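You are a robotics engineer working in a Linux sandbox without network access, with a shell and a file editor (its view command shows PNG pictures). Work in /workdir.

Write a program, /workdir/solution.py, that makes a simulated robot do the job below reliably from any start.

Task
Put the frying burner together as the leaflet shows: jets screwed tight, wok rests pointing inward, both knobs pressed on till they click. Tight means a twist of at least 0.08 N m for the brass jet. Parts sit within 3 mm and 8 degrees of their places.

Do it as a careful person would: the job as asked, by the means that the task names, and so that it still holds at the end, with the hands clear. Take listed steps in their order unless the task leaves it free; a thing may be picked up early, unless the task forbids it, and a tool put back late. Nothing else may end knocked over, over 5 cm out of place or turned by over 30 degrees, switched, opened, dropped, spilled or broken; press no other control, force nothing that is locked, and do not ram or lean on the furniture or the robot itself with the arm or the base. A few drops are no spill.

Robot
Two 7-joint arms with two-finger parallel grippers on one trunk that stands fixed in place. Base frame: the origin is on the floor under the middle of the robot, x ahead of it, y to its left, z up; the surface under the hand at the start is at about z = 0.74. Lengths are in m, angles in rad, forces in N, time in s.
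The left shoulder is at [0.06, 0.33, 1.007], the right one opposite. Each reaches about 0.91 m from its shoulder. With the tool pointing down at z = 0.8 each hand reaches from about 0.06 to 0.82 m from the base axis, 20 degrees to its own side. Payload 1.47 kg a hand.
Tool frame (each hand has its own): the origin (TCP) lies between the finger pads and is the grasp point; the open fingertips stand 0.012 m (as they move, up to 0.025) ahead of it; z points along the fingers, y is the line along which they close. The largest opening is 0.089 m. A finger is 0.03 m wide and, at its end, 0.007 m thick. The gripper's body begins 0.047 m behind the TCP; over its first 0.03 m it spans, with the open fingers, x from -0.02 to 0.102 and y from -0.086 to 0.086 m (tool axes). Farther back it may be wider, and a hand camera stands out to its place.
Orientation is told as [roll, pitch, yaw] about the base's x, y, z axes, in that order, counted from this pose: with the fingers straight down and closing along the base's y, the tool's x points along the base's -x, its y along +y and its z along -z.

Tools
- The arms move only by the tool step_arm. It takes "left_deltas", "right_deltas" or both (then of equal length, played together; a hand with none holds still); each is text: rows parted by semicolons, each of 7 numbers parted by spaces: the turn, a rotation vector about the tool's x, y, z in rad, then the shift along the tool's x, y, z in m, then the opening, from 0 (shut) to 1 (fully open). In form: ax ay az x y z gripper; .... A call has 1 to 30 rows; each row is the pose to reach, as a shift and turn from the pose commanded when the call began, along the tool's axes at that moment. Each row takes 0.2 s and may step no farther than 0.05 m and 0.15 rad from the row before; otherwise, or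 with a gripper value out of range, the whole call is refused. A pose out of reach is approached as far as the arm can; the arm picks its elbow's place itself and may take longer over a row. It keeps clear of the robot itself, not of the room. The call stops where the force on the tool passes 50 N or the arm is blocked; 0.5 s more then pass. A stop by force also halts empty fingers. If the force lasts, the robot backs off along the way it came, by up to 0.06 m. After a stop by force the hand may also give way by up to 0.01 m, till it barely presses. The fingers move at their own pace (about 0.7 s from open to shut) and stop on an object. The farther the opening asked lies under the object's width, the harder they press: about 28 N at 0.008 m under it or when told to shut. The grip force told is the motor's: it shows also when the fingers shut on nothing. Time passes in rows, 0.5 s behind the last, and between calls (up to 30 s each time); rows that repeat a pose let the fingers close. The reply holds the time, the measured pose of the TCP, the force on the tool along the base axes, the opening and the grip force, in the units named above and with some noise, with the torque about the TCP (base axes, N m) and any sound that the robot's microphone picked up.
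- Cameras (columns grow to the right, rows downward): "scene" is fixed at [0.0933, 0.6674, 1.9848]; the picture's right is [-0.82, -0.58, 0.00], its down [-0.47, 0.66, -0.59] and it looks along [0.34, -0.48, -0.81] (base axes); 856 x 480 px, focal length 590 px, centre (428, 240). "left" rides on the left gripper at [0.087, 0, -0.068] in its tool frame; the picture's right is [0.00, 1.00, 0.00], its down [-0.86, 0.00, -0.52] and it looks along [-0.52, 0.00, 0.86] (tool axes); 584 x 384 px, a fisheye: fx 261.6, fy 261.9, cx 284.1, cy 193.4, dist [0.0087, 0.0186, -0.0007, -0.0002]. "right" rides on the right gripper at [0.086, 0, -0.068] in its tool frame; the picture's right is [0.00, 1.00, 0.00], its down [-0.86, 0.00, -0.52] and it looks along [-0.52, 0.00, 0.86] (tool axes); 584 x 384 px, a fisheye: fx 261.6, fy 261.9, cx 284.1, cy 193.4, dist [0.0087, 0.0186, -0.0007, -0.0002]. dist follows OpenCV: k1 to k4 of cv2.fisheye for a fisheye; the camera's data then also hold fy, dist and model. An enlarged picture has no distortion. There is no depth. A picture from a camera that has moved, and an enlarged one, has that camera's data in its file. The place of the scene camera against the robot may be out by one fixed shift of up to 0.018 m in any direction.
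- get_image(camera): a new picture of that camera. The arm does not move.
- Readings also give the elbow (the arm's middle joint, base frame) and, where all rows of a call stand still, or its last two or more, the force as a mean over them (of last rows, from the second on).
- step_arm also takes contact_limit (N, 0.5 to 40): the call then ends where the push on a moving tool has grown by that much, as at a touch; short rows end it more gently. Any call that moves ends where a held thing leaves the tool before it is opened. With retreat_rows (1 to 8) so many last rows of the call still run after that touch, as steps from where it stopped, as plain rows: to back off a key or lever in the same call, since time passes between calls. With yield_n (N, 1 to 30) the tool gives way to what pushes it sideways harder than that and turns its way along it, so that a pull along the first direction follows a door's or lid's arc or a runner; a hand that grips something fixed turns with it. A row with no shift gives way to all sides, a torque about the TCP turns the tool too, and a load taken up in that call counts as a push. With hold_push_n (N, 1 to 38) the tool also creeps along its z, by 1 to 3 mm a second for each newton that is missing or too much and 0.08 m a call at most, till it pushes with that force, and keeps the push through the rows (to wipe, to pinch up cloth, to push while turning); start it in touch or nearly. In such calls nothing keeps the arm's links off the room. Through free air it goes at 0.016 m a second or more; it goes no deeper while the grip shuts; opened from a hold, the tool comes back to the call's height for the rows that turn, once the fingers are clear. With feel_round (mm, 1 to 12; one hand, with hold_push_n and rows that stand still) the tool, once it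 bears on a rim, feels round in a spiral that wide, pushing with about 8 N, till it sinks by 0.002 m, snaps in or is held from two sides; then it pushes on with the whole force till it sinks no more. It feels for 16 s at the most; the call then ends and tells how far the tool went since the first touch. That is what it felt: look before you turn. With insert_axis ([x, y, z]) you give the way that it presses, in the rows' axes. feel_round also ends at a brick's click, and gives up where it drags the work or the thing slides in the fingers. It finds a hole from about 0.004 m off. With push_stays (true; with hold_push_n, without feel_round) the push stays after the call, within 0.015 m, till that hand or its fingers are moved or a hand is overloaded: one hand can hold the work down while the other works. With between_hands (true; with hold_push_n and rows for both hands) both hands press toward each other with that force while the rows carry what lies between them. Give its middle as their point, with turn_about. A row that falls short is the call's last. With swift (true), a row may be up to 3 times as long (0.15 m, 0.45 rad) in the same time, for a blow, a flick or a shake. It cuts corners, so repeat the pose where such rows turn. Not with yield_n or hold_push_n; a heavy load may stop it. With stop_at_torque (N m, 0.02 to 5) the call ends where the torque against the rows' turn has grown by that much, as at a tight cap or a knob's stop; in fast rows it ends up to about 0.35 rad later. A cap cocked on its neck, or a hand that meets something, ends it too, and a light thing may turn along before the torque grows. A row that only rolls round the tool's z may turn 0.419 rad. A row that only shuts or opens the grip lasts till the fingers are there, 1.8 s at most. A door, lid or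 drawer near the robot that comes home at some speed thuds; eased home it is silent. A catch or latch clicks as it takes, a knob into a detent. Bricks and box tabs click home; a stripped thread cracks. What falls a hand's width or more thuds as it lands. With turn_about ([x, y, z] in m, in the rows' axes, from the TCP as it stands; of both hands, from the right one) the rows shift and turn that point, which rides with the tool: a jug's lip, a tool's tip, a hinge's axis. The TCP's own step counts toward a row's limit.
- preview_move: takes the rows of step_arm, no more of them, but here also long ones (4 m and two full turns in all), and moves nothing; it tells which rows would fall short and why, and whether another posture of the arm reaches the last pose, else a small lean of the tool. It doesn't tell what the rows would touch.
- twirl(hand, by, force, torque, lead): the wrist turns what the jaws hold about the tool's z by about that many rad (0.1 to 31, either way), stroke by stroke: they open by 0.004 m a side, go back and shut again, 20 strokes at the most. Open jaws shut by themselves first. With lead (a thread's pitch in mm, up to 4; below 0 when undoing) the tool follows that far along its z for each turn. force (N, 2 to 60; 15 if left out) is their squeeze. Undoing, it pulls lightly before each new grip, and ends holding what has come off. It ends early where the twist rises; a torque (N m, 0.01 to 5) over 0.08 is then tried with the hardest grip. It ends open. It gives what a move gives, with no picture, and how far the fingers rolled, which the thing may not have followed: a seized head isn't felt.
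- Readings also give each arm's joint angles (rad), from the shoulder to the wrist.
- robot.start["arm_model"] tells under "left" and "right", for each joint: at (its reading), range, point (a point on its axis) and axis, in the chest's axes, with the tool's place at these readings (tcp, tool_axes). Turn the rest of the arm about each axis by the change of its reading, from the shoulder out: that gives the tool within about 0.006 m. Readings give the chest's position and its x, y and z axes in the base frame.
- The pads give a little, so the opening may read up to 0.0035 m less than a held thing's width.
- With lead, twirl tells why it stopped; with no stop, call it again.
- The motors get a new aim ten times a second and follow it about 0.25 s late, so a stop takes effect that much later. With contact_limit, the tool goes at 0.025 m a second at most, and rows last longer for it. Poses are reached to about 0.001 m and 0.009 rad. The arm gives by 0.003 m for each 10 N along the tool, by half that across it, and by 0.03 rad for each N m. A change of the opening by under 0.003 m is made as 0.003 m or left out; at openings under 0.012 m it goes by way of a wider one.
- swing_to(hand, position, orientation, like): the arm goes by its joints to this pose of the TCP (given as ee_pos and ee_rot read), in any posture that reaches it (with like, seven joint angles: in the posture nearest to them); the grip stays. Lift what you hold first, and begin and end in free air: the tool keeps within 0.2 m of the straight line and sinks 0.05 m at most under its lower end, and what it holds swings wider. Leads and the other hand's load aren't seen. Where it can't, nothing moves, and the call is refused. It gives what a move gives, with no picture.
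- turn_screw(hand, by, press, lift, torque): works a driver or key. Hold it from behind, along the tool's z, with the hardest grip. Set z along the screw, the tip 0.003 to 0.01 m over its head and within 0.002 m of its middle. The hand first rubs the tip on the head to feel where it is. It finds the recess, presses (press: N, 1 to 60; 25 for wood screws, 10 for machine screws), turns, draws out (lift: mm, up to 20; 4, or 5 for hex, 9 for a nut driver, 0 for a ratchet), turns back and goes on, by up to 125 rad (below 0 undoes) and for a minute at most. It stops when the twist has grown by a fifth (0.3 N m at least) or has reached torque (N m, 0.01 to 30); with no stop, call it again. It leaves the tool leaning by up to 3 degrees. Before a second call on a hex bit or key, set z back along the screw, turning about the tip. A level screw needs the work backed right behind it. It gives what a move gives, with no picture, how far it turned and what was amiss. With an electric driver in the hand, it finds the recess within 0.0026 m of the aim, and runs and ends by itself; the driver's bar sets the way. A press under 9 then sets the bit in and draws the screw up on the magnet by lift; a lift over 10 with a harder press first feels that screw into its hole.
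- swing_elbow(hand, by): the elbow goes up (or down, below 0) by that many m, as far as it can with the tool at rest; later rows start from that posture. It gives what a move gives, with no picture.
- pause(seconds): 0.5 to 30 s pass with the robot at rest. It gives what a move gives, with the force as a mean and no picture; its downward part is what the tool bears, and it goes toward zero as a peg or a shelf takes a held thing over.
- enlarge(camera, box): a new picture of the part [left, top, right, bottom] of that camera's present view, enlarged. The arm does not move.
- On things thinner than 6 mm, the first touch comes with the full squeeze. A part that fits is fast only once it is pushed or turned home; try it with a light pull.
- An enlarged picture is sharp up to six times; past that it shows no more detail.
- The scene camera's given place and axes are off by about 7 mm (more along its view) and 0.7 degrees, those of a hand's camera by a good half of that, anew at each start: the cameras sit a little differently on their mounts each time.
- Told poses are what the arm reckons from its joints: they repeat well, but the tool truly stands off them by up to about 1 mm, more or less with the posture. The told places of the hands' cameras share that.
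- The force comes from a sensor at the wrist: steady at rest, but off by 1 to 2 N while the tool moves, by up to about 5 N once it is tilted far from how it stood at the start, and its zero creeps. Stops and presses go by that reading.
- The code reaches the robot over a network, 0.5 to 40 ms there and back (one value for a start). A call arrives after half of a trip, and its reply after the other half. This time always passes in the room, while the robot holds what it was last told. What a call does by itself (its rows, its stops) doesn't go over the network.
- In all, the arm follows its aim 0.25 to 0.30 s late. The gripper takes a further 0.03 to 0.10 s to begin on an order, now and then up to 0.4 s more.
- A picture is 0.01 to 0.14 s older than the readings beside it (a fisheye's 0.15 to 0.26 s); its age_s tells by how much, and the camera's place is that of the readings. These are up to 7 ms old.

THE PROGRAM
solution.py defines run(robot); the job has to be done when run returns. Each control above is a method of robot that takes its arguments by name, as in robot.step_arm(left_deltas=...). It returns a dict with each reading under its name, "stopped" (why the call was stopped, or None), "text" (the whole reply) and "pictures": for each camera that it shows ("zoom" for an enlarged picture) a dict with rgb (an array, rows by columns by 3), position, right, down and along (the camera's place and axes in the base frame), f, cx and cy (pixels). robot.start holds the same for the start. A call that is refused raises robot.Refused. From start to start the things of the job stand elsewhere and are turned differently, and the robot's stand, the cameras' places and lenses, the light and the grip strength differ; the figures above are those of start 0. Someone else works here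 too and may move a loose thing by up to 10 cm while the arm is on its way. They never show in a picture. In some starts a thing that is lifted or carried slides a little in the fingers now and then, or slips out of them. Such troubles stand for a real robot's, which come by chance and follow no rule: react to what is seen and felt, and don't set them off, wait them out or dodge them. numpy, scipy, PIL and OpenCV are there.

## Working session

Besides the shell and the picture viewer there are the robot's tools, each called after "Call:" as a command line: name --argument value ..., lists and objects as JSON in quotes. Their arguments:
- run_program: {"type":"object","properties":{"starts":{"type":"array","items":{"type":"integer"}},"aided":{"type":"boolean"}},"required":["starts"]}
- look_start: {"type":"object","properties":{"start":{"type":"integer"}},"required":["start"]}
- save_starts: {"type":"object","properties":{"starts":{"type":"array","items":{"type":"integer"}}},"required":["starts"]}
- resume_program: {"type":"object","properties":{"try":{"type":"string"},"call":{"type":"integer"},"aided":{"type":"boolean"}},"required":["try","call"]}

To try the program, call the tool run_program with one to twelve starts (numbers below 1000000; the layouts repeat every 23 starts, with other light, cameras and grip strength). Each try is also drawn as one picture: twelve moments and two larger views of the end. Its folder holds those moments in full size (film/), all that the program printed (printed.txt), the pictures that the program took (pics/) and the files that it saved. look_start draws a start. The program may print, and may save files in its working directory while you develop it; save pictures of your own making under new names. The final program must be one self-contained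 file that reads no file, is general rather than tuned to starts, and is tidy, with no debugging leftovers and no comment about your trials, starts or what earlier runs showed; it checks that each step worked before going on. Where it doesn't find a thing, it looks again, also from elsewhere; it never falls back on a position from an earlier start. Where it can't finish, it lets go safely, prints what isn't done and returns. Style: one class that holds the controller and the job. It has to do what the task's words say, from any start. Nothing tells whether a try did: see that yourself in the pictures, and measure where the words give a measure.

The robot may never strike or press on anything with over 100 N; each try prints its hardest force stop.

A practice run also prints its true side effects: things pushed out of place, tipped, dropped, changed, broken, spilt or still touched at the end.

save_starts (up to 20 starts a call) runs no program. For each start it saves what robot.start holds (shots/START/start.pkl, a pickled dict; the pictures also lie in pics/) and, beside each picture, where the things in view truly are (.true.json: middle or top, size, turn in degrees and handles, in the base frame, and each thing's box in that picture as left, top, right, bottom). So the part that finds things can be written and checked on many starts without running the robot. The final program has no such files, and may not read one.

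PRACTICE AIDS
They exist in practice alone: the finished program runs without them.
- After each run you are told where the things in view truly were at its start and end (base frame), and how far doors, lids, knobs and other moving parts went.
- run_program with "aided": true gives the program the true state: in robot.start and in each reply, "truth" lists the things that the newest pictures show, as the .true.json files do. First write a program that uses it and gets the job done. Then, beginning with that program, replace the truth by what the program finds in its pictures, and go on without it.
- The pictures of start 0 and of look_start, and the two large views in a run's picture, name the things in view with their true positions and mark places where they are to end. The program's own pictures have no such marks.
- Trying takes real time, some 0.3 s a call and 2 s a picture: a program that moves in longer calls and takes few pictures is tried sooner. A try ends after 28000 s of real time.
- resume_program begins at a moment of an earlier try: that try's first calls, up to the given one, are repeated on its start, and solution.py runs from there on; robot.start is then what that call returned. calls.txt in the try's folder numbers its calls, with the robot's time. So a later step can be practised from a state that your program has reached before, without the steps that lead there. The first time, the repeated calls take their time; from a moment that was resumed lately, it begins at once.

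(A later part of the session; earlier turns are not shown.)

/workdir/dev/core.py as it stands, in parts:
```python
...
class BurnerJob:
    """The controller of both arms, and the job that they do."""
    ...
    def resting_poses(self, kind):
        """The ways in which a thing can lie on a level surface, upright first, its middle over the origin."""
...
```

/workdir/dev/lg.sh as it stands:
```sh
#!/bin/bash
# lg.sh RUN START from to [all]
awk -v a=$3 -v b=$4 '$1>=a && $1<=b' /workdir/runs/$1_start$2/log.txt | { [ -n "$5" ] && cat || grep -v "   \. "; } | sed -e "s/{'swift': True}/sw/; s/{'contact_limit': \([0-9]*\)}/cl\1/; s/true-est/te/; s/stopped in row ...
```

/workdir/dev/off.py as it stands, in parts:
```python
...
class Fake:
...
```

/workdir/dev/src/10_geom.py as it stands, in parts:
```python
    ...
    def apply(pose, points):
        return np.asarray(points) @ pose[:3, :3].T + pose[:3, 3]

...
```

Call:
run_program --starts '[0,1,2,3,4,5,6,7,8,9,10,11]' --aided true

```text
start 0: the program ran to its end; ended at 1454 s after 895 calls; force stops 0; side effects: none; picture: runs/025_start0/film.png
truly, at the start (base frame, m): fibre seal middle [0.519, 0.186, 0.744], turned -91.0 degrees; burner head middle [0.643, 0.168, 0.766], turned -56.0 degrees; flame spreader middle [0.445, 0.173, 0.755], turned -84.0 degrees; wind shield middle [0.601, 0.407, 0.76], turned -17.0 degrees; wok rest middle [0.394, -0.277, 0.781], turned -72.0 degrees; wok rest middle [0.64, -0.226, 0.781], turned -86.0 degrees; wok rest middle [0.811, -0.35, 0.781], turned 18.0 degrees; wok rest middle [0.515, -0.427, 0.781], turned -148.0 degrees; brass jet middle [0.724, -0.251, 0.755], turned 45.0 degrees; brass jet middle [0.722, -0.481, 0.755], turned -43.0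 degrees; brass jet middle [0.368, -0.177, 0.755], turned -176.0 degrees; brass jet middle [0.469, -0.354, 0.748], turned -13.0 degrees; brass jet middle [0.744, -0.209, 0.755], turned -112.0 degrees; brass jet middle [0.365, -0.385, 0.755], turned 6.0 degrees; red valve knob middle [0.425, 0.005, 0.756], turned -73.0 degrees; black valve knob middle [0.513, 0.252, 0.756], turned 85.0 degrees
truly, at the end (base frame, m): burner head middle [0.665, -0.02, 0.824], turned -85.0 degrees; flame spreader middle [0.665, -0.02, 0.849], turned -132.0 degrees; wind shield middle [0.665, -0.02, 0.81], turned -48.0 degrees; wok rest middle [0.394, -0.277, 0.781], turned -72.0 degrees; wok rest middle [0.64, -0.226, 0.781], turned -86.0 degrees; wok rest middle [0.811, 0.079, 0.749], turned -162.0 degrees; wok rest middle [0.53, -0.019, 0.793], turned 123.0 degrees; brass jet middle [0.701, -0.037, 0.828], turned 115.0 degrees; brass jet middle [0.632, -0.043, 0.828], turned 129.0 degrees; brass jet middle [0.368, -0.177, 0.755], turned -176.0 degrees; brass jet middle [0.469, -0.354, 0.748], turned -13.0 degrees; brass jet middle [0.744, -0.209, 0.755], turned -112.0 degrees; brass jet middle [0.365, -0.385, 0.755], turned 6.0 degrees; red valve knob middle [0.425, 0.005, 0.756], turned -73.0 degrees; black valve knob middle [0.513, 0.252, 0.756], turned 85.0 degrees; jet rack middle [0.525, -0.254, 0.748], turned -95.0 degrees
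Setback: the jet has slipped out of the fingers.
Setback: the jet has slipped out of the fingers.
Setback: the spreader is not where it was.
Setback: the rest has slipped out of the fingers.
Setback: the rest did not stay where it was put.
Setback: the rest did not stay where it was put.
Setback: the rest did not stay where it was put.
Setback: the rest did not stay where it was put.
Setback: the rest is not where it was.
Setback: the rest is not where it was.
Setback: the rest did not stay where it was put.
Setback: the rest did not stay where it was put.
Setback: the rest has slipped out of the fingers.
Setback: the rest did not stay where it was put.
WATCHDOG

start 1: the program ran to its end; ended at 987 s after 752 calls; force stops 0; side effects: none; picture: runs/025_start1/film.png
truly, at the start (base frame, m): fibre seal middle [0.42, 0.004, 0.744], turned 41.0 degrees; burner head middle [0.675, 0.193, 0.766], turned 32.0 degrees; flame spreader middle [0.375, 0.097, 0.755], turned -36.0 degrees; wind shield middle [0.733, 0.408, 0.76], turned 54.0 degrees; wok rest middle [0.711, -0.405, 0.781], turned 12.0 degrees; wok rest middle [0.379, -0.212, 0.781], turned 4.0 degrees; wok rest middle [0.623, -0.488, 0.781], turned 101.0 degrees; wok rest middle [0.812, -0.34, 0.781], turned 102.0 degrees; brass jet middle [0.411, -0.162, 0.755], turned -178.0 degrees; brass jet middle [0.489, -0.251, 0.755], turned -120.0 degrees; brass jet middle [0.573, -0.17, 0.763], turned 82.0 degrees; brass jet middle [0.615, -0.274, 0.763], turned 148.0 degrees; brass jet middle [0.467, 0.022, 0.749], turned 131.0 degrees; brass jet middle [0.718, -0.277, 0.755], turned -168.0 degrees; red valve knob middle [0.619, -0.334, 0.756], turned 140.0 degrees; black valve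 knob middle [0.529, 0.132, 0.756], turned -31.0 degrees
truly, at the end (base frame, m): burner head middle [0.665, -0.02, 0.824], turned 31.0 degrees; flame spreader middle [0.665, -0.02, 0.849], turned -7.0 degrees; wind shield middle [0.666, -0.019, 0.81], turned 23.0 degrees; wok rest middle [0.727, -0.082, 0.831], turned -45.0 degrees; wok rest middle [0.379, -0.212, 0.781], turned 4.0 degrees; wok rest middle [0.603, -0.082, 0.831], turned -135.0 degrees; wok rest middle [0.812, -0.34, 0.781], turned 102.0 degrees; brass jet middle [0.411, -0.162, 0.755], turned -178.0 degrees; brass jet middle [0.7, -0.04, 0.828], turned -170.0 degrees; brass jet middle [0.631, -0.04, 0.828], turned 104.0 degrees; brass jet middle [0.615, -0.274, 0.763], turned 148.0 degrees; brass jet middle [0.467, 0.022, 0.749], turned 131.0 degrees; brass jet middle [0.718, -0.277, 0.755], turned -168.0 degrees; red valve knob middle [0.517, 0.007, 0.792], turned -177.0 degrees; black valve knob middle [0.517, -0.047, 0.792], turned 149.0 degrees
Setback: the jet has slipped out of the fingers.
Setback: the jet has slipped out of the fingers.
Setback: the spreader has slipped out of the fingers.
Setback: the rest has slipped out of the fingers.
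Setback: the black knob has slipped out of the fingers.
The burner is put together.

start 2: the program ran to its end; ended at 941 s after 650 calls; force stops 0; side effects: none; picture: runs/025_start2/film.png
truly, at the start (base frame, m): fibre seal middle [0.456, 0.086, 0.744], turned -121.0 degrees; burner head middle [0.723, 0.218, 0.766], turned -84.0 degrees; flame spreader middle [0.513, 0.251, 0.755], turned -98.0 degrees; wind shield middle [0.627, 0.438, 0.76], turned 90.0 degrees; wok rest middle [0.725, -0.258, 0.781], turned -153.0 degrees; wok rest middle [0.586, -0.381, 0.781], turned 28.0 degrees; wok rest middle [0.807, -0.334, 0.781], turned 45.0 degrees; wok rest middle [0.779, -0.166, 0.781], turned -97.0 degrees; brass jet middle [0.584, -0.097, 0.755], turned -66.0 degrees; brass jet middle [0.523, -0.152, 0.755], turned -116.0 degrees; brass jet middle [0.487, -0.279, 0.755], turned 81.0 degrees; brass jet middle [0.499, -0.07, 0.755], turned -1.0 degrees; brass jet middle [0.581, -0.26, 0.763], turned 163.0 degrees; brass jet middle [0.631, -0.107, 0.748], turned 120.0 degrees; red valve knob middle [0.389, -0.036, 0.756], turned -151.0 degrees; black valve knob middle [0.444, 0.212, 0.756], turned 128.0 degrees
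truly, at the end (base frame, m): burner head middle [0.715, 0.03, 0.824], turned -95.0 degrees; flame spreader middle [0.715, 0.03, 0.849], turned -148.0 degrees; wind shield middle [0.715, 0.03, 0.81], turned 85.0 degrees; wok rest middle [0.725, -0.258, 0.781], turned -153.0 degrees; wok rest middle [0.586, -0.381, 0.781], turned 28.0 degrees; wok rest middle [0.845, -0.093, 0.764], turned 172.0 degrees; wok rest middle [0.779, -0.166, 0.781], turned -97.0 degrees; brass jet middle [0.679, 0.013, 0.828], turned 38.0 degrees; brass jet middle [0.523, -0.152, 0.755], turned -116.0 degrees; brass jet middle [0.487, -0.279, 0.755], turned 81.0 degrees; brass jet middle [0.748, 0.007, 0.828], turned 117.0 degrees; brass jet middle [0.581, -0.26, 0.763], turned 163.0 degrees; brass jet middle [0.631, -0.107, 0.748], turned 120.0 degrees; black valve knob middle [0.444, 0.212, 0.756], turned 128.0 degrees
Setback: the jet has slipped out of the fingers.
Setback: the jet has slipped out of the fingers.
Setback: the rest has slipped out of the fingers.
Setback: the rest is not felt where it seems to be.
WATCHDOG

start 3: the program ran to its end; ended at 1172 s after 825 calls; force stops 0; side effects: none; picture: runs/025_start3/film.png
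truly, at the start (base frame, m): fibre seal middle [0.477, 0.152, 0.744], turned 175.0 degrees; burner head middle [0.694, 0.154, 0.766], turned 20.0 degrees; flame spreader middle [0.435, 0.039, 0.755], turned 109.0 degrees; wind shield middle [0.653, 0.334, 0.76], turned 103.0 degrees; wok rest middle [0.512, -0.398, 0.781], turned -104.0 degrees; wok rest middle [0.411, -0.403, 0.781], turned -37.0 degrees; wok rest middle [0.711, -0.181, 0.781], turned 0.0 degrees; wok rest middle [0.399, -0.205, 0.781], turned 31.0 degrees; brass jet middle [0.695, -0.295, 0.755], turned -8.0 degrees; brass jet middle [0.609, -0.184, 0.755], turned -129.0 degrees; brass jet middle [0.354, -0.073, 0.755], turned 152.0 degrees; brass jet middle [0.655, -0.268, 0.755], turned -62.0 degrees; brass jet middle [0.699, -0.248, 0.755], turned -38.0 degrees; brass jet middle [0.634, -0.386, 0.755], turned 41.0 degrees; red valve knob middle [0.526, -0.126, 0.756], turned 133.0 degrees; black valve knob middle [0.433, -0.038, 0.756], turned 105.0 degrees
truly, at the end (base frame, m): burner head middle [0.665, -0.02, 0.824], turned 29.0 degrees; flame spreader middle [0.665, -0.02, 0.849], turned -13.0 degrees; wind shield middle [0.665, -0.018, 0.81], turned 75.0 degrees; wok rest middle [0.603, -0.082, 0.831], turned -135.0 degrees; wok rest middle [0.411, -0.403, 0.781], turned -37.0 degrees; wok rest middle [0.728, -0.082, 0.831], turned -45.0 degrees; wok rest middle [0.399, -0.205, 0.781], turned 31.0 degrees; brass jet middle [0.63, -0.04, 0.828], turned -62.0 degrees; brass jet middle [0.609, -0.185, 0.755], turned -127.0 degrees; brass jet middle [0.699, -0.041, 0.828], turned -113.0 degrees; brass jet middle [0.655, -0.268, 0.755], turned -62.0 degrees; brass jet middle [0.699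, -0.248, 0.755], turned -38.0 degrees; brass jet middle [0.634, -0.386, 0.755], turned 41.0 degrees; red valve knob middle [0.517, 0.007, 0.792], turned 98.0 degrees; black valve knob middle [0.517, -0.047, 0.792], turned -154.0 degrees; jet rack middle [0.53, -0.275, 0.748], turned -90.0 degrees
Setback: the jet has slipped out of the fingers.
Setback: the jet has slipped out of the fingers.
Setback: the spreader has slipped out of the fingers.
Setback: the rest has slipped out of the fingers.
Setback: the rest does not go into its seat.
Setback: the black knob has slipped out of the fingers.
The burner is put together.

start 4: the program ran to its end; ended at 1162 s after 826 calls; force stops 0; side effects: none; picture: runs/025_start4/film.png
truly, at the start (base frame, m): fibre seal middle [0.332, -0.124, 0.744], turned -113.0 degrees; burner head middle [0.7, 0.11, 0.766], turned 49.0 degrees; flame spreader middle [0.365, 0.003, 0.755], turned 29.0 degrees; wind shield middle [0.673, 0.309, 0.76], turned 152.0 degrees; wok rest middle [0.666, -0.521, 0.781], turned 87.0 degrees; wok rest middle [0.555, -0.474, 0.781], turned -148.0 degrees; wok rest middle [0.427, -0.327, 0.781], turned 84.0 degrees; wok rest middle [0.679, -0.306, 0.781], turned 27.0 degrees; brass jet middle [0.69, -0.399, 0.755], turned -65.0 degrees; brass jet middle [0.754, -0.425, 0.755], turned -177.0 degrees; brass jet middle [0.643, -0.245, 0.755], turned 157.0 degrees; brass jet middle [0.51, 0.016, 0.755], turned 149.0 degrees; brass jet middle [0.377, -0.336, 0.755], turned -60.0 degrees; brass jet middle [0.702, -0.256, 0.755], turned -80.0 degrees; red valve knob middle [0.635, -0.399, 0.756], turned 131.0 degrees; black valve knob middle [0.504, 0.155, 0.756], turned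 -16.0 degrees
truly, at the end (base frame, m): burner head middle [0.665, -0.07, 0.824], turned 31.0 degrees; flame spreader middle [0.664, -0.07, 0.849], turned 11.0 degrees; wind shield middle [0.666, -0.07, 0.81], turned 137.0 degrees; wok rest middle [0.603, -0.008, 0.831], turned 135.0 degrees; wok rest middle [0.555, -0.474, 0.781], turned -148.0 degrees; wok rest middle [0.427, -0.327, 0.781], turned 84.0 degrees; wok rest middle [0.728, -0.008, 0.831], turned 45.0 degrees; brass jet middle [0.7, -0.09, 0.828], turned -166.0 degrees; brass jet middle [0.63, -0.09, 0.828], turned -166.0 degrees; brass jet middle [0.643, -0.245, 0.755], turned 157.0 degrees; brass jet middle [0.539, 0.088, 0.755], turned 140.0 degrees; brass jet middle [0.377, -0.336, 0.755], turned -60.0 degrees; brass jet middle [0.703, -0.266, 0.755], turned -93.0 degrees; red valve knob middle [0.517, -0.043, 0.792], turned -148.0 degrees; black valve knob middle [0.517, -0.097, 0.792], turned -87.0 degrees; jet rack middle [0.53, -0.325, 0.748], turned -90.0 degrees
Setback: the jet has slipped out of the fingers.
Setback: the jet is not where it was.
Setback: the jet has slipped out of the fingers.
Setback: the rest has slipped out of the fingers.
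Setback: the rest has slipped out of the fingers.
Setback: the black knob has slipped out of the fingers.
The burner is put together.

start 5: the program ran to its end; ended at 1107 s after 811 calls; force stops 0; side effects: none; picture: runs/025_start5/film.png
truly, at the start (base frame, m): fibre seal middle [0.726, 0.189, 0.744], turned 76.0 degrees; burner head middle [0.635, 0.064, 0.766], turned -93.0 degrees; flame spreader middle [0.352, 0.014, 0.755], turned 131.0 degrees; wind shield middle [0.493, 0.32, 0.76], turned -119.0 degrees; wok rest middle [0.655, -0.276, 0.781], turned -137.0 degrees; wok rest middle [0.481, -0.23, 0.781], turned -95.0 degrees; wok rest middle [0.747, -0.287, 0.781], turned -116.0 degrees; wok rest middle [0.311, -0.287, 0.781], turned -178.0 degrees; brass jet middle [0.433, -0.403, 0.755], turned 34.0 degrees; brass jet middle [0.515, -0.428, 0.748], turned 89.0 degrees; brass jet middle [0.644, -0.562, 0.755], turned 54.0 degrees; brass jet middle [0.782, -0.466, 0.755], turned 85.0 degrees; brass jet middle [0.599, -0.524, 0.755], turned 122.0 degrees; brass jet middle [0.699, -0.51, 0.755], turned -52.0 degrees; red valve knob middle [0.427, -0.495, 0.756], turned -180.0 degrees; black valve knob middle [0.338, -0.223, 0.756], turned -9.0 degrees
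truly, at the end (base frame, m): burner head middle [0.665, -0.12, 0.824], turned -87.0 degrees; flame spreader middle [0.666, -0.12, 0.849], turned 51.0 degrees; wind shield middle [0.666, -0.119, 0.81], turned -98.0 degrees; wok rest middle [0.603, -0.182, 0.831], turned -135.0 degrees; wok rest middle [0.727, -0.182, 0.831], turned -45.0 degrees; wok rest middle [0.773, -0.333, 0.763], turned 110.0 degrees; wok rest middle [0.311, -0.287, 0.781], turned -178.0 degrees; brass jet middle [0.632, -0.141, 0.828], turned -20.0 degrees; brass jet middle [0.515, -0.428, 0.748], turned 89.0 degrees; brass jet middle [0.701, -0.138, 0.828], turned 29.0 degrees; brass jet middle [0.782, -0.466, 0.755], turned 85.0 degrees; brass jet middle [0.599, -0.524, 0.755], turned 122.0 degrees; brass jet middle [0.699, -0.51, 0.755], turned -52.0 degrees; black valve knob middle [0.517, -0.147, 0.792], turned -62.0 degrees; jet rack middle [0.582, -0.399, 0.748], turned -90.0 degrees
Setback: the jet has slipped out of the fingers.
Setback: the jet has slipped out of the fingers.
Setback: the spreader has slipped out of the fingers.
Setback: the spreader did not stay where it was put.
Setback: the rest has slipped out of the fingers.
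Setback: the black knob is not where it was.
Setback: the black knob has slipped out of the fingers.
The burner is put together.

start 6: the program ran to its end; ended at 926 s after 626 calls; force stops 0; side effects: none; picture: runs/025_start6/film.png
truly, at the start (base frame, m): fibre seal middle [0.489, 0.233, 0.744], turned -13.0 degrees; burner head middle [0.637, 0.139, 0.766], turned -27.0 degrees; flame spreader middle [0.814, 0.355, 0.755], turned -51.0 degrees; wind shield middle [0.569, 0.423, 0.76], turned -4.0 degrees; wok rest middle [0.689, -0.29, 0.781], turned -77.0 degrees; wok rest middle [0.64, -0.388, 0.781], turned -28.0 degrees; wok rest middle [0.601, -0.48, 0.781], turned -5.0 degrees; wok rest middle [0.685, -0.154, 0.781], turned -1.0 degrees; brass jet middle [0.492, 0.065, 0.755], turned 131.0 degrees; brass jet middle [0.35, -0.003, 0.755], turned 157.0 degrees; brass jet middle [0.554, -0.286, 0.763], turned 106.0 degrees; brass jet middle [0.515, -0.408, 0.755], turned -128.0 degrees; brass jet middle [0.452, -0.115, 0.755], turned 71.0 degrees; brass jet middle [0.431, -0.185, 0.755], turned -5.0 degrees; red valve knob middle [0.437, 0.025, 0.756], turned -97.0 degrees; black valve knob middle [0.594, 0.291, 0.756], turned 149.0 degrees
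truly, at the end (base frame, m): burner head middle [0.665, -0.02, 0.824], turned -31.0 degrees; flame spreader middle [0.664, -0.02, 0.849], turned -80.0 degrees; wind shield middle [0.667, -0.02, 0.81], turned -35.0 degrees; wok rest middle [0.709, -0.046, 0.831], turned 11.0 degrees; wok rest middle [0.64, -0.388, 0.781], turned -28.0 degrees; wok rest middle [0.601, -0.48, 0.781], turned -5.0 degrees; wok rest middle [0.685, -0.154, 0.781], turned -1.0 degrees; brass jet middle [0.492, 0.065, 0.755], turned 131.0 degrees; brass jet middle [0.35, -0.003, 0.755], turned 157.0 degrees; brass jet middle [0.63, -0.039, 0.828], turned 15.0 degrees; brass jet middle [0.515, -0.408, 0.755], turned -128.0 degrees; brass jet middle [0.699, -0.041, 0.828], turned 50.0 degrees; brass jet middle [0.431, -0.185, 0.755], turned -5.0 degrees; red valve knob middle [0.437, 0.025, 0.756], turned -97.0 degrees; black valve knob middle [0.594, 0.291, 0.756], turned 149.0 degrees; jet rack middle [0.537, -0.277, 0.748], turned -89.0 degrees
Setback: the jet has slipped out of the fingers.
Setback: the jet has slipped out of the fingers.
Setback: the rest has slipped out of the fingers.
Setback: the rest did not stay where it was put.
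Setback: the rest did not stay where it was put.
Setback: the rest is not where it was.
WATCHDOG

start 7: the program ran to its end; ended at 1515 s after 1045 calls; force stops 0; side effects: none; picture: runs/025_start7/film.png
truly, at the start (base frame, m): fibre seal middle [0.441, 0.417, 0.744], turned 144.0 degrees; burner head middle [0.642, 0.216, 0.766], turned -36.0 degrees; flame spreader middle [0.494, 0.263, 0.755], turned -163.0 degrees; wind shield middle [0.613, 0.48, 0.76], turned 98.0 degrees; wok rest middle [0.663, -0.086, 0.781], turned 123.0 degrees; wok rest middle [0.795, -0.242, 0.781], turned 173.0 degrees; wok rest middle [0.539, -0.363, 0.781], turned 101.0 degrees; wok rest middle [0.699, -0.164, 0.781], turned 164.0 degrees; brass jet middle [0.621, -0.365, 0.755], turned 117.0 degrees; brass jet middle [0.592, -0.276, 0.755], turned 86.0 degrees; brass jet middle [0.392, -0.277, 0.755], turned -155.0 degrees; brass jet middle [0.416, -0.057, 0.755], turned 172.0 degrees; brass jet middle [0.451, -0.014, 0.755], turned -80.0 degrees; brass jet middle [0.767, -0.079, 0.755], turned -84.0 degrees; red valve knob middle [0.41, -0.2, 0.756], turned -138.0 degrees; black valve knob middle [0.605, 0.347, 0.756], turned -20.0 degrees
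truly, at the end (base frame, m): burner head middle [0.665, 0.08, 0.824], turned -33.0 degrees; flame spreader middle [0.665, 0.08, 0.849], turned 43.0 degrees; wind shield middle [0.665, 0.08, 0.81], turned 63.0 degrees; wok rest middle [0.727, 0.018, 0.831], turned -45.0 degrees; wok rest middle [0.796, -0.244, 0.781], turned -178.0 degrees; wok rest middle [0.539, -0.363, 0.781], turned 101.0 degrees; wok rest middle [0.699, -0.164, 0.781], turned 164.0 degrees; brass jet middle [0.621, -0.365, 0.755], turned 117.0 degrees; brass jet middle [0.592, -0.276, 0.755], turned 86.0 degrees; brass jet middle [0.392, -0.277, 0.755], turned -155.0 degrees; brass jet middle [0.699, 0.058, 0.828], turned -33.0 degrees; brass jet middle [0.629, 0.062, 0.828], turned -123.0 degrees; brass jet middle [0.767, -0.079, 0.755], turned -84.0 degrees; red valve knob middle [0.41, -0.2, 0.756], turned -138.0 degrees; black valve knob middle [0.605, 0.347, 0.756], turned -20.0 degrees
Setback: the jet has slipped out of the fingers.
Setback: the jet did not stay where it was put.
Setback: the jet has slipped out of the fingers.
Setback: the jet is not where it was.
Setback: the spreader has slipped out of the fingers.
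Setback: the spreader is not where it was.
Setback: the spreader is not where it was.
Setback: the spreader did not stay where it was put.
Setback: the rest has slipped out of the fingers.
WATCHDOG

start 8: the program ran to its end; ended at 1295 s after 893 calls; force stops 0; side effects: none; picture: runs/025_start8/film.png
truly, at the start (base frame, m): fibre seal middle [0.685, 0.234, 0.744], turned 20.0 degrees; burner head middle [0.382, 0.068, 0.766], turned -159.0 degrees; flame spreader middle [0.516, 0.191, 0.755], turned 122.0 degrees; wind shield middle [0.709, 0.434, 0.76], turned -102.0 degrees; wok rest middle [0.785, -0.348, 0.781], turned -131.0 degrees; wok rest middle [0.624, -0.473, 0.781], turned 44.0 degrees; wok rest middle [0.674, -0.162, 0.781], turned 23.0 degrees; wok rest middle [0.467, -0.397, 0.781], turned -57.0 degrees; brass jet middle [0.564, -0.411, 0.755], turned 163.0 degrees; brass jet middle [0.55, -0.235, 0.763], turned -42.0 degrees; brass jet middle [0.748, -0.486, 0.755], turned 158.0 degrees; brass jet middle [0.386, -0.153, 0.755], turned -152.0 degrees; brass jet middle [0.678, -0.321, 0.755], turned -32.0 degrees; brass jet middle [0.832, -0.445, 0.755], turned -166.0 degrees; red valve knob middle [0.392, -0.096, 0.756], turned 117.0 degrees; black valve knob middle [0.381, 0.236, 0.756], turned -127.0 degrees
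truly, at the end (base frame, m): burner head middle [0.665, -0.02, 0.824], turned -152.0 degrees; flame spreader middle [0.443, 0.134, 0.765], turned -17.0 degrees; wind shield middle [0.709, 0.434, 0.76], turned -102.0 degrees; wok rest middle [0.785, -0.348, 0.781], turned -131.0 degrees; wok rest middle [0.624, -0.473, 0.781], turned 44.0 degrees; wok rest middle [0.674, -0.162, 0.781], turned 23.0 degrees; wok rest middle [0.467, -0.397, 0.781], turned -57.0 degrees; brass jet middle [0.564, -0.411, 0.755], turned 163.0 degrees; brass jet middle [0.55, -0.235, 0.763], turned -42.0 degrees; brass jet middle [0.699, -0.042, 0.828], turned 118.0 degrees; brass jet middle [0.386, -0.153, 0.755], turned -152.0 degrees; brass jet middle [0.63, -0.039, 0.828], turned -66.0 degrees; brass jet middle [0.832, -0.445, 0.755], turned -166.0 degrees; red valve knob middle [0.392, -0.096, 0.756], turned 117.0 degrees; black valve knob middle [0.381, 0.236, 0.756], turned -127.0 degrees; jet rack middle [0.523, -0.269, 0.748], turned -98.0 degrees
Setback: the jet has slipped out of the fingers.
Setback: the jet has slipped out of the fingers.
Setback: the spreader has slipped out of the fingers.
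Setback: the spreader is not between the fingers.
Setback: the spreader cannot be gripped where it seems to be.
Setback: the spreader is not where it was.
Setback: the spreader is not felt where it seems to be.
Setback: the spreader cannot be gripped where it seems to be.
WATCHDOG

start 9: the program ran to its end; ended at 1098 s after 809 calls; force stops 0; side effects: none; picture: runs/025_start9/film.png
truly, at the start (base frame, m): fibre seal middle [0.399, 0.035, 0.744], turned -107.0 degrees; burner head middle [0.661, 0.112, 0.766], turned 38.0 degrees; flame spreader middle [0.353, 0.251, 0.755], turned -24.0 degrees; wind shield middle [0.64, 0.32, 0.76], turned -155.0 degrees; wok rest middle [0.573, -0.401, 0.781], turned -126.0 degrees; wok rest middle [0.845, -0.389, 0.781], turned 35.0 degrees; wok rest middle [0.678, -0.212, 0.781], turned -50.0 degrees; wok rest middle [0.802, -0.289, 0.781], turned 0.0 degrees; brass jet middle [0.507, -0.33, 0.755], turned -114.0 degrees; brass jet middle [0.592, -0.232, 0.763], turned -134.0 degrees; brass jet middle [0.646, -0.385, 0.755], turned 39.0 degrees; brass jet middle [0.451, -0.265, 0.755], turned -25.0 degrees; brass jet middle [0.366, -0.203, 0.755], turned 143.0 degrees; brass jet middle [0.633, -0.336, 0.755], turned -45.0 degrees; red valve knob middle [0.399, -0.05, 0.756], turned 55.0 degrees; black valve knob middle [0.434, -0.124, 0.756], turned -143.0 degrees
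truly, at the end (base frame, m): burner head middle [0.665, -0.02, 0.824], turned 25.0 degrees; flame spreader middle [0.665, -0.019, 0.849], turned -23.0 degrees; wind shield middle [0.665, -0.02, 0.81], turned 180.0 degrees; wok rest middle [0.603, -0.082, 0.831], turned -135.0 degrees; wok rest middle [0.845, -0.389, 0.781], turned 35.0 degrees; wok rest middle [0.678, -0.212, 0.781], turned -50.0 degrees; wok rest middle [0.727, -0.082, 0.831], turned -45.0 degrees; brass jet middle [0.507, -0.33, 0.755], turned -114.0 degrees; brass jet middle [0.592, -0.232, 0.763], turned -134.0 degrees; brass jet middle [0.629, -0.037, 0.828], turned 101.0 degrees; brass jet middle [0.698, -0.043, 0.828], turned 84.0 degrees; brass jet middle [0.366, -0.203, 0.755], turned 143.0 degrees; brass jet middle [0.633, -0.336, 0.755], turned -45.0 degrees; red valve knob middle [0.517, 0.007, 0.792], turned 47.0 degrees; black valve knob middle [0.517, -0.047, 0.792], turned -58.0 degrees
Setback: the jet has slipped out of the fingers.
Setback: the jet has slipped out of the fingers.
Setback: the spreader has slipped out of the fingers.
Setback: the rest has slipped out of the fingers.
Setback: the black knob has slipped out of the fingers.
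The burner is put together.

start 10: the program ran to its end; ended at 1191 s after 830 calls; force stops 0; side effects: none; picture: runs/025_start10/film.png
truly, at the start (base frame, m): fibre seal middle [0.52, 0.255, 0.744], turned 105.0 degrees; burner head middle [0.698, 0.161, 0.766], turned 27.0 degrees; flame spreader middle [0.365, 0.24, 0.755], turned 67.0 degrees; wind shield middle [0.674, 0.409, 0.76], turned 151.0 degrees; wok rest middle [0.362, -0.096, 0.781], turned -154.0 degrees; wok rest middle [0.584, -0.141, 0.781], turned -21.0 degrees; wok rest middle [0.578, -0.439, 0.781], turned 35.0 degrees; wok rest middle [0.872, -0.303, 0.781], turned 67.0 degrees; brass jet middle [0.715, -0.172, 0.755], turned 81.0 degrees; brass jet middle [0.513, -0.159, 0.755], turned 163.0 degrees; brass jet middle [0.683, -0.408, 0.755], turned -11.0 degrees; brass jet middle [0.618, -0.266, 0.755], turned 76.0 degrees; brass jet middle [0.39, -0.283, 0.755], turned 57.0 degrees; brass jet middle [0.678, -0.212, 0.755], turned -26.0 degrees; red valve knob middle [0.484, 0.049, 0.756], turned 81.0 degrees; black valve knob middle [0.417, 0.162, 0.756], turned -129.0 degrees
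truly, at the end (base frame, m): burner head middle [0.665, -0.02, 0.824], turned 27.0 degrees; flame spreader middle [0.665, -0.019, 0.849], turned 38.0 degrees; wind shield middle [0.666, -0.02, 0.81], turned 63.0 degrees; wok rest middle [0.362, -0.096, 0.781], turned -154.0 degrees; wok rest middle [0.603, 0.043, 0.831], turned 136.0 degrees; wok rest middle [0.727, 0.042, 0.831], turned 45.0 degrees; wok rest middle [0.872, -0.303, 0.781], turned 67.0 degrees; brass jet middle [0.715, -0.172, 0.755], turned 81.0 degrees; brass jet middle [0.513, -0.159, 0.755], turned 163.0 degrees; brass jet middle [0.629, -0.038, 0.828], turned -153.0 degrees; brass jet middle [0.698, -0.042, 0.828], turned -157.0 degrees; brass jet middle [0.39, -0.283, 0.755], turned 57.0 degrees; brass jet middle [0.678, -0.212, 0.755], turned -26.0 degrees; red valve knob middle [0.517, 0.007, 0.792], turned 80.0 degrees; black valve knob middle [0.393, 0.066, 0.756], turned 21.0 degrees; jet rack middle [0.53, -0.275, 0.748], turned -90.0 degrees
Setback: the jet has slipped out of the fingers.
Setback: the jet has slipped out of the fingers.
Setback: the jet did not stay where it was put.
Setback: the shield has slipped out of the fingers.
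Setback: the shield is not where it was.
Setback: the rest has slipped out of the fingers.
Setback: the rest has slipped out of the fingers.
Setback: the black knob has slipped out of the fingers.
WATCHDOG

start 11: the program ran to its end; ended at 1068 s after 783 calls; force stops 0; side effects: none; picture: runs/025_start11/film.png
truly, at the start (base frame, m): fibre seal middle [0.441, 0.262, 0.744], turned 78.0 degrees; burner head middle [0.715, 0.176, 0.766], turned 113.0 degrees; flame spreader middle [0.559, 0.248, 0.755], turned -166.0 degrees; wind shield middle [0.727, 0.373, 0.76], turned -91.0 degrees; wok rest middle [0.515, 0.156, 0.781], turned -85.0 degrees; wok rest middle [0.686, -0.198, 0.781], turned 62.0 degrees; wok rest middle [0.604, -0.329, 0.781], turned -179.0 degrees; wok rest middle [0.889, -0.253, 0.781], turned -93.0 degrees; brass jet middle [0.764, -0.171, 0.755], turned -44.0 degrees; brass jet middle [0.467, -0.073, 0.755], turned -50.0 degrees; brass jet middle [0.411, 0.076, 0.755], turned -129.0 degrees; brass jet middle [0.589, -0.4, 0.755], turned 75.0 degrees; brass jet middle [0.394, -0.005, 0.755], turned -142.0 degrees; brass jet middle [0.669, -0.298, 0.755], turned 114.0 degrees; red valve knob middle [0.44, -0.221, 0.756], turned -170.0 degrees; black valve knob middle [0.567, 0.389, 0.756], turned 96.0 degrees
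truly, at the end (base frame, m): burner head middle [0.665, 0.029, 0.824], turned 90.0 degrees; flame spreader middle [0.666, 0.03, 0.849], turned 47.0 degrees; wind shield middle [0.665, 0.03, 0.81], turned -120.0 degrees; wok rest middle [0.728, -0.032, 0.831], turned -45.0 degrees; wok rest middle [0.686, -0.198, 0.781], turned 62.0 degrees; wok rest middle [0.603, -0.032, 0.831], turned -135.0 degrees; wok rest middle [0.889, -0.253, 0.781], turned -93.0 degrees; brass jet middle [0.743, -0.149, 0.748], turned 69.0 degrees; brass jet middle [0.7, 0.009, 0.828], turned -31.0 degrees; brass jet middle [0.411, 0.076, 0.755], turned -129.0 degrees; brass jet middle [0.589, -0.4, 0.755], turned 75.0 degrees; brass jet middle [0.631, 0.009, 0.828], turned 1.0 degrees; brass jet middle [0.669, -0.298, 0.755], turned 114.0 degrees; red valve knob middle [0.517, 0.057, 0.792], turned -140.0 degrees; black valve knob middle [0.517, 0.003, 0.792], turned -17.0 degrees
Setback: the jet has slipped out of the fingers.
Setback: the jet has slipped out of the fingers.
Setback: the spreader has slipped out of the fingers.
Setback: the rest has slipped out of the fingers.
Setback: the black knob has slipped out of the fingers.
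The burner is put together.
```

```bash
cd /workdir && cp dev/final_0315.py solution.py; grep -l BUG runs/025_start*/log.txt; for s in $(seq 0 11); do echo "== $s: $(grep FILLED runs/025_start$s/log.txt | awk '{printf "%s%s ", $3, ($NF=="True"?"":"(NO)")}') drags $(grep -c DRAG runs/025_start$s/log.txt) $(grep '==== seat' runs/025_start$s/log.txt | tail -n1 | cut -c1-60)"; done; for s in 0 8; do echo "=== $s"; grep -E "TEST drop|things|FILLED|plan |SETBACK|put down" runs/025_start$s/log.txt | sed -E 's/(things [0-9]+).*; /\1 /; s/  */ /g' | cut -c1-150 | awk '$1>590' | tail -n 42; done
```

```text
== 0: seal head jet jet spreader shield rest(NO)  drags 10 1298.1 (real 2799 cpu 369 MB 295) ==== seat rest
== 1: seal head jet jet spreader shield rest rest red black  drags 0  833.7 (real 1468 cpu 104 MB 282) ==== seat black knob
== 2: seal head jet jet spreader shield  drags 2  718.5 (real 1322 cpu 134 MB 252) ==== seat rest
== 3: seal head jet jet spreader shield rest rest red black  drags 0 1085.7 (real 2068 cpu 256 MB 284) ==== seat black knob
== 4: seal head jet jet spreader shield rest rest red black  drags 0 1017.1 (real 2062 cpu 272 MB 343) ==== seat black knob
== 5: seal head jet jet spreader shield rest rest red black  drags 0  978.7 (real 1853 cpu 212 MB 353) ==== seat black knob
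== 6: seal head jet jet spreader shield  drags 4  615.7 (real 1105 cpu 72 MB 276) ==== seat rest
== 7: seal head jet jet spreader shield rest  drags 5 1507.8 (real 3474 cpu 714 MB 319) ==== seat rest
== 8: seal head jet jet  drags 3  668.6 (real 1336 cpu 191 MB 318) ==== seat spreader
== 9: seal head jet jet spreader shield rest rest red black  drags 0  951.8 (real 1927 cpu 149 MB 352) ==== seat black knob
== 10: seal head jet jet spreader shield rest rest red  drags 1 1139.4 (real 3392 cpu 674 MB 321) ==== seat black knob
== 11: seal head jet jet spreader shield rest rest red black  drags 0  928.5 (real 1834 cpu 174 MB 266) ==== seat black knob
=== 0
 795.2 SETBACK the rest did not stay where it was put
 811.6 things 17 rest 0.60 0.812 0.032 0.752 LYING
 811.6 plan rest left slideDRAG makeshift 5.09 tilts 34 34 w 0 gaps 0.005 0.005 [806.3 80.1 785.7] [788.8 110.4 785.7]
 852.2 put down rest 0.1148 [795.0 62.0 752.0] -0.07623
 852.2 SETBACK the rest did not stay where it was put
 869.2 things 17 rest 0.59 0.812 0.032 0.752 LYING
 869.2 plan rest left slideDRAG makeshift 5.116 tilts 34 34 w 0 gaps 0.005 0.005 [800.7 58.5 792.2] [783.2 88.8 792.2]
 908.4 put down rest 0.1808 [795.1 61.8 752.0] -0.07623
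 908.4 SETBACK the rest did not stay where it was put
 926.1 things 17 rest 0.58 0.812 0.032 0.752 LYING
 926.1 plan rest left slideDRAG makeshift 6.197 tilts 34 34 w 0 gaps 0.005 0.005 [802.0 71.4 786.2] [784.5 101.7 786.2]
 965.1 put down rest 0.04249 [794.0 61.3 752.0] -0.07623
 965.1 SETBACK the rest did not stay where it was put
 981.3 things 17 rest 0.61 0.812 0.033 0.752 LYING
 981.3 plan rest left slideDRAG makeshift 4.073 tilts 17 17 w 0 gaps 0.005 0.005 [795.1 78.2 784.5] [777.6 108.5 784.5]
1025.5 put down rest 0.2881 [798.0 87.5 753.9] 0.4626
1025.5 plan rest left relay 5.154 tilts 17 45 w 0.0118 gaps 0.005 0.005 [755.5 124.8 792.4] [771.9 122.1 807.8]
1052.1 SETBACK the rest is not where it was
1067.5 things 17 rest 0.56 0.812 0.034 0.752 LYING
1067.5 plan rest left slideDRAG makeshift 6.059 tilts 17 17 w 0 gaps 0.005 0.005 [794.8 79.1 784.5] [777.3 109.4 784.5]
1112.3 put down rest 0.2639 [798.3 88.1 753.9] 0.4626
1112.3 plan rest left relay 7.575 tilts 27 35 w 0.0118 gaps 0.005 0.005 [755.4 127.7 791.6] [767.6 120.5 809.1]
1149.9 SETBACK the rest is not where it was
1176.6 things 17 rest 0.59 0.811 0.035 0.752 LYING
1176.6 plan rest left slideDRAG makeshift 6.054 tilts 17 17 w 0 gaps 0.005 0.005 [794.8 79.9 784.5] [777.3 110.2 784.5]
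1218.3 put down rest 0.1541 [793.5 65.1 752.0] -0.07623
1218.3 SETBACK the rest did not stay where it was put
1233.9 things 17 rest 0.58 0.812 0.036 0.752 LYING
1233.9 plan rest left slideDRAG makeshift 8.497 tilts 34 34 w 0 gaps 0.005 0.005 [807.0 78.5 786.2] [789.5 108.8 786.2]
1279.6 put down rest 0.1536 [794.5 65.9 752.0] -0.07623
1279.6 SETBACK the rest did not stay where it was put
1298.1 things 17 rest 0.60 0.812 0.036 0.752 LYING
1298.1 FILLED rest False
1298.1 plan rest right 0.5887 tilts 0 0 w 0.0118 gaps 0.005 0.005 [504.7 -434.0 811.1] [595.0 50.5 861.1]
1343.9 TEST drop rest [-71.8 51.7 143.5]
1346.5 SETBACK the rest has slipped out of the fingers
1361.7 things 17 rest 0.50 0.558 0.008 0.809 LYING
1361.7 plan rest right slideDRAG makeshift 0.9907 tilts 0 0 w 0 gaps 0.005 0.005 [534.9 -10.8 841.3] [501.1 -19.8 841.3]
1406.0 put down rest 0.09515 [524.6 2.9 752.0] -0.07623
1406.0 SETBACK the rest did not stay where it was put
1420.2 things 17 rest 0.53 0.558 0.008 0.809 LYING
1420.2 plan rest right slideDRAG makeshift 1.062 tilts 0 0 w 0 gaps 0.005 0.005 [535.2 -11.0 841.3] [501.4 -20.1 841.3]
=== 8
 668.6 FILLED jet True
 668.6 plan spreader right 0.2736 tilts 0 0 w 0.05 gaps 0.005 0.005 [515.6 189.3 779.3] [666.0 -20.7 873.3]
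 685.1 SETBACK the spreader has slipped out of the fingers
 704.7 things 17 spreader 0.61 0.553 0.096 0.770 LYING
 704.7 plan spreader left relay makeshift 5.386 tilts 45 44 w 0.026 gaps 0.005 0.016 [558.1 111.7 780.5] [444.4 111.2 782.0]
 737.8 put down spreader 0.6891 [442.8 167.6 751.1] 0.4977
 737.8 plan spreader left relay 1.873 tilts 33 27 w 0.05 gaps 0.005 0.005 [444.3 138.5 776.1] [445.5 157.4 777.6]
 747.2 plan spreader left relay 2.079 tilts 25 35 w 0.05 gaps 0.005 0.005 [444.2 137.1 777.2] [452.7 147.1 776.4]
 766.4 SETBACK the spreader is not between the fingers
 783.6 things 16 jet 0.50 0.833 -0.446 0.740
 886.2 things 17 spreader 0.49 0.814 -0.120 0.763 LYING
 886.2 SETBACK the spreader cannot be gripped where it seems to be
 929.6 things 17 spreader 0.38 0.824 -0.088 0.770 LYING
 929.6 plan spreader right slideDRAG makeshift 6.546 tilts 46 46 w 0 gaps 0.0028 0.005 [796.3 -85.5 811.2] [778.8 -115.9 811.2]
 969.0 SETBACK the spreader is not where it was
1039.9 things 17 spreader 0.41 0.793 -0.041 0.805 LYING
1039.9 plan spreader right slideDRAG makeshift 2.932 tilts 34 34 w 0 gaps 0.005 0.005 [813.7 -40.5 848.4] [804.6 -74.3 848.4]
1089.4 SETBACK the spreader is not felt where it seems to be
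1161.7 things 17 spreader 0.39 0.819 -0.121 0.762 LYING
1161.7 SETBACK the spreader cannot be gripped where it seems to be
1262.4 things 17 spreader 0.40 0.821 0.019 0.767 LYING
1262.4 plan spreader left slideDRAG makeshift 2.263 tilts 34 34 w 0 gaps 0.005 0.005 [799.2 15.8 814.8] [790.2 49.6 814.8]
```

```bash
cd /workdir && W=170 dev/lg.sh 025 8 700 790 all | grep -v "get_image" | tail -n 48; ls runs/025_start8/fits | tail -n 30 | tr '\n' ' '
```

```text
 700.5 . l 7 sw [515.5 190.7 930.2] F [-0.4, -0.2, -0.5] Tz 0 w 0.0889 j3 -0.115 
 703.6 . l 7 sw [515.1 190.7 929.1] F [0.2, 0.2, -0.8] Tz 0 w 0.0886 j3 -0.14 
 704.7 fit097 black knob 0.80 moved 0.0 0.4 0.0 0.0 0.0 5.6 te 0 1 0 tilt 0
 704.7 things 17 rack 0.63 0.522 -0.270 0.740; shield 0.71 0.708 0.433 0.740; red knob 0.82 0.393 -0.096 0.740; rest 0.58 0.633 -0.465 0.740; rest 0.65 0.778 -0.360 0.740
 704.7 plan spreader left relay makeshift 5.386 tilts 45 44 w 0.026 gaps 0.005 0.016 [558.1 111.7 780.5] [444.4 111.2 782.0]
 714.8 . l 18 sw [557.6 112.7 865.9] F [-1.9, 0.4, 0.9] Tz 0.21 w 0.036 j3 0.134 
 717.4 . l 10 cl8 [557.8 112.0 818.4] F [-1.7, 0.4, 1.4] Tz 0.19 w 0.036 j3 0.145 
 718.4 fit098 spreader 0.35 moved -1.5 1.7 0.0 0.0 0.0 -0.2 te 0 0 2 tilt 172
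 718.4 fit099 spreader 0.53 moved -0.2 0.1 0.0 0.0 0.0 -0.1 te -2 2 2 tilt 172
 720.1 . l 2 cl5 [557.9 112.1 801.9] F [-2.1, -0.1, 1.4] Tz 0.21 w 0.036 j3 0.148 
 721.9 . l 6 cl5 [557.9 112.9 780.3] F [-2.0, 0.1, 1.1] Tz 0.2 w 0.036 j3 0.154 
 722.9 fit100 spreader 0.63 moved -1.7 1.3 0.0 0.0 -0.0 -0.1 te -0 2 1 tilt 176
 724.2 . l 2 [558.1 113.6 781.3] F [-2.8, 1.6, 3.1] Tz 0.16 w 0.0248 j3 0.152 
 724.2 gripped spreader 0.0248 28.5 0.08606
 725.2 fit101 spreader 0.27 moved 1.9 -0.6 0.0 0.0 -0.0 -0.0 te 0 2 2 tilt 174
 726.5 . l 2 [559.2 113.3 810.3] F [-2.0, 0.6, 0.3] Tz 0.21 w 0.0248 j3 0.15 
 730.5 . l 17 [445.0 110.5 809.9] F [1.8, 2.0, -3.2] Tz 0.18 w 0.0248 j3 -0.229 
 731.6 . l 3 cl8 [444.3 111.1 796.9] F [1.7, 1.8, -3.1] Tz 0.17 w 0.0248 j3 -0.225 
 733.6 . l 6 cl5 [444.7 111.3 780.7] F [1.3, 2.0, -1.4] Tz 0.17 w 0.0248 j3 -0.218 stop 6 : TOUCH
 735.0 . l 2 [444.7 111.3 780.7] F [1.7, 1.8, -2.2] Tz 0.17 w 0.057 j3 -0.218 
 736.7 . l 6 [443.5 111.3 837.0] F [1.7, 2.0, -1.9] Tz 0.17 w 0.057 j3 -0.218 
 737.8 fit102 spreader 0.27 moved -1.7 -5.6 0.0 -0.0 0.0 1.4 te -0 3 6 tilt 98
 737.8 fit103 spreader 0.69 moved 1.5 0.1 0.0 -0.0 -0.0 -3.9 te -0 -20 6 tilt 98
 737.8 put down spreader 0.6891 [442.8 167.6 751.1] 0.4977
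 737.8 plan spreader left relay 1.873 tilts 33 27 w 0.05 gaps 0.005 0.005 [444.3 138.5 776.1] [445.5 157.4 777.6]
 746.2 . l 3 sw [443.9 139.1 833.0] F [1.7, 1.5, -2.0] Tz 0.14 w 0.0605 j3 -0.236 
 747.2 fit104 spreader 0.65 moved -0.4 -3.3 0.0 0.0 -0.0 0.9 te -0 -17 6 tilt 98
 747.2 fit105 spreader 0.65 moved -0.4 0.3 0.0 -0.0 -0.0 1.5 te -0 -17 6 tilt 98
 747.2 plan spreader left relay 2.079 tilts 25 35 w 0.05 gaps 0.005 0.005 [444.2 137.1 777.2] [452.7 147.1 776.4]
 758.1 . l 16 sw [443.5 138.4 832.6] F [0.8, 0.9, -1.7] Tz 0.06 w 0.0605 j3 -0.466 
 759.1 fit106 spreader 0.34 moved 0.1 0.4 0.0 0.0 -0.0 -3.3 te 0 -18 6 tilt 98
 759.1 fit107 spreader 0.33 moved 0.3 -0.2 0.0 -0.0 0.0 -0.5 te 0 -17 6 tilt 98
 760.9 . l 2 cl5 [442.4 138.8 815.4] F [1.0, 0.7, -1.6] Tz 0.07 w 0.0605 j3 -0.457 
 763.5 . l 10 cl5 [442.5 137.9 777.1] F [0.8, 1.0, -1.2] Tz 0.06 w 0.0605 j3 -0.438 
 764.5 fit108 spreader 0.31 moved -4.9 3.3 0.0 -0.0 -0.0 2.2 te 5 -21 6 tilt 98
 766.4 . l 6 [442.8 138.3 833.2] F [0.6, 1.1, -1.5] Tz 0.04 w 0.0605 j3 -0.454 
 766.4 SETBACK the spreader is not between the fingers
 770.7 . l 18 sw [438.1 151.5 929.6] F [-0.2, 0.2, -0.8] Tz 0 w 0.0889 j3 -1.11 
 776.2 . l 7 sw [438.3 152.2 929.7] F [-0.2, 0.2, -0.7] Tz 0 w 0.0889 j3 -0.328 
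 779.4 . l 7 sw [438.8 151.5 929.6] F [-0.2, 0.3, -0.5] Tz 0 w 0.0889 j3 -0.199 
 782.5 . l 7 sw [438.6 151.8 929.6] F [-0.5, -0.4, -0.6] Tz 0 w 0.0889 j3 -0.082 
 783.6 fit109 red knob 0.75 moved 0.3 -2.2 0.0 0.0 0.0 -0.4 te -1 2 0 tilt 0
 783.6 fit110 black knob 0.80 moved 0.1 0.6 0.0 0.0 0.0 5.1 te 0 1 0 tilt 0
 783.6 things 16 rack 0.63 0.522 -0.270 0.740; shield 0.71 0.708 0.433 0.740; red knob 0.82 0.393 -0.098 0.740; rest 0.58 0.633 -0.465 0.740; rest 0.65 0.778 -0.360 0.740
147.jpg 148.jpg 149.jpg 150.jpg 151.jpg 152.jpg 153.jpg 154.jpg 155.jpg 156.jpg 157.jpg 158.jpg 159.jpg 160.jpg 161.jpg 162.jpg 163.jpg 164.jpg 165.jpg 166.jpg 167.jpg 168.jpg 169.jpg 170.jpg 171.jpg 172.jpg 173.jpg 174.jpg 175.jpg 176.jpg 
```

```bash
cd /workdir && python3 -c "
import cv2,numpy as np
ims=[cv2.resize(cv2.imread(f'runs/025_start8/fits/{k}.jpg'),(584,384)) for k in (102,103,106,108)]
cv2.imwrite('/tmp/a.png',np.vstack([np.hstack(ims[:2]),np.hstack(ims[2:])]))
"; grep -n -A14 "'spreader'" dev/src/10_geom.py | head -50; cd dev; python3 -c "
from off import *
j=BurnerJob(Fake(0))
for k in ('spreader','jet','red knob','rest'):
    print(k, j.shapes[k].centre, [(round(float(np.degrees(np.arccos(p[2,2])))), round(float(j.apply(p,j.shapes[k].centre)[2]*1000),1)) for p in j.resting_poses(k)])
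"; grep -h "spreader.*tilt" ../runs/02[0245]_start*/log.txt | grep -v "spreader\*" | awk '{print $NF}' | sort -n | uniq -c | awk '{printf "%s:%s ", $2, $1}'
```

```text
125:            'spreader': self.shape([lathe([(13, 0), (13, 22)]),
126-                                    lathe([(25, 21), (25, 26), (24, 27), (15, 29.2), (4, 30.2)], 48)], 2),
127-            'shield': self.shape(tube(69.9, 72.7, 0, 40, 96), 5),
128-            'rest': self.shape([block((-15.8, 15.8), (-10.9, 10.9), (0, 16.2)), block((-14, 12), (-5.9, 5.9), (15, 47)),
129-                                slab([(-14, 45.8), (39.7, 45.8), (39.7, 54.8), (-4.4, 81.6), (-14, 81.6)], 5.9)], 2),
130-            'red knob': knob,
131-            'black knob': knob,
132-        }
133-
134-    @staticmethod
135-    def fingertip(width):
136-        """How far the fingertips stand ahead of the TCP at this opening."""
137-        return np.sqrt(0.055 ** 2 - (width / 2 - 0.009) ** 2) - 0.0297
138-
139-    def hand_solids(self, width):
spreader [-5.90500140e-19  2.90935028e-19  1.97494885e-02] [(0, 19.7), (60, 21.1), (180, 10.5)]
jet [-1.44738751e-19  2.78200833e-19  1.53301967e-02] [(0, 15.3), (91, 8.2), (98, 9.3), (180, 15.8)]
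red knob [-9.79568075e-19 -3.92180634e-19  1.95387532e-02] [(0, 19.5), (76, 16.3), (180, 12.5)]
rest [0.00375789 0.         0.03727572] [(0, 37.3), (62, 27.9), (92, 19.0), (94, 9.3), (94, 9.3), (149, 33.6)]
0:282 1:4 16:5 40:5 42:5 59:64 60:5 61:24 62:12 73:6 98:15 129:5 130:7 172:2 174:1 176:1 179:1 180:51 773.3]:1 774.9]:1 776.2]:1 776.4]:1 777.3]:2 777.5]:1 777.6]:1 777.8]:1 778.3]:1 778.4]:1 778.6]:1 778.7]:2 779.0]:1 779.1]:1 779.2]:3 779.5]:1 780.8]:2 780.9]:2 781.4]:1 781.7]:1 781.9]:1 782.0]:3 782.1]:1 782.2]:1 782.5]:1 789.8]:1 802.6]:1 805.9]:1 809.3]:1 811.2]:1 813.2]:3 813.3]:1 814.8]:1 848.4]:1 872.1]:1 872.3]:1 872.8]:3 872.9]:2 873.0]:6 873.1]:6 873.2]:2 873.3]:13 873.4]:5 873.5]:9 873.6]:8 875.8]:1 
```

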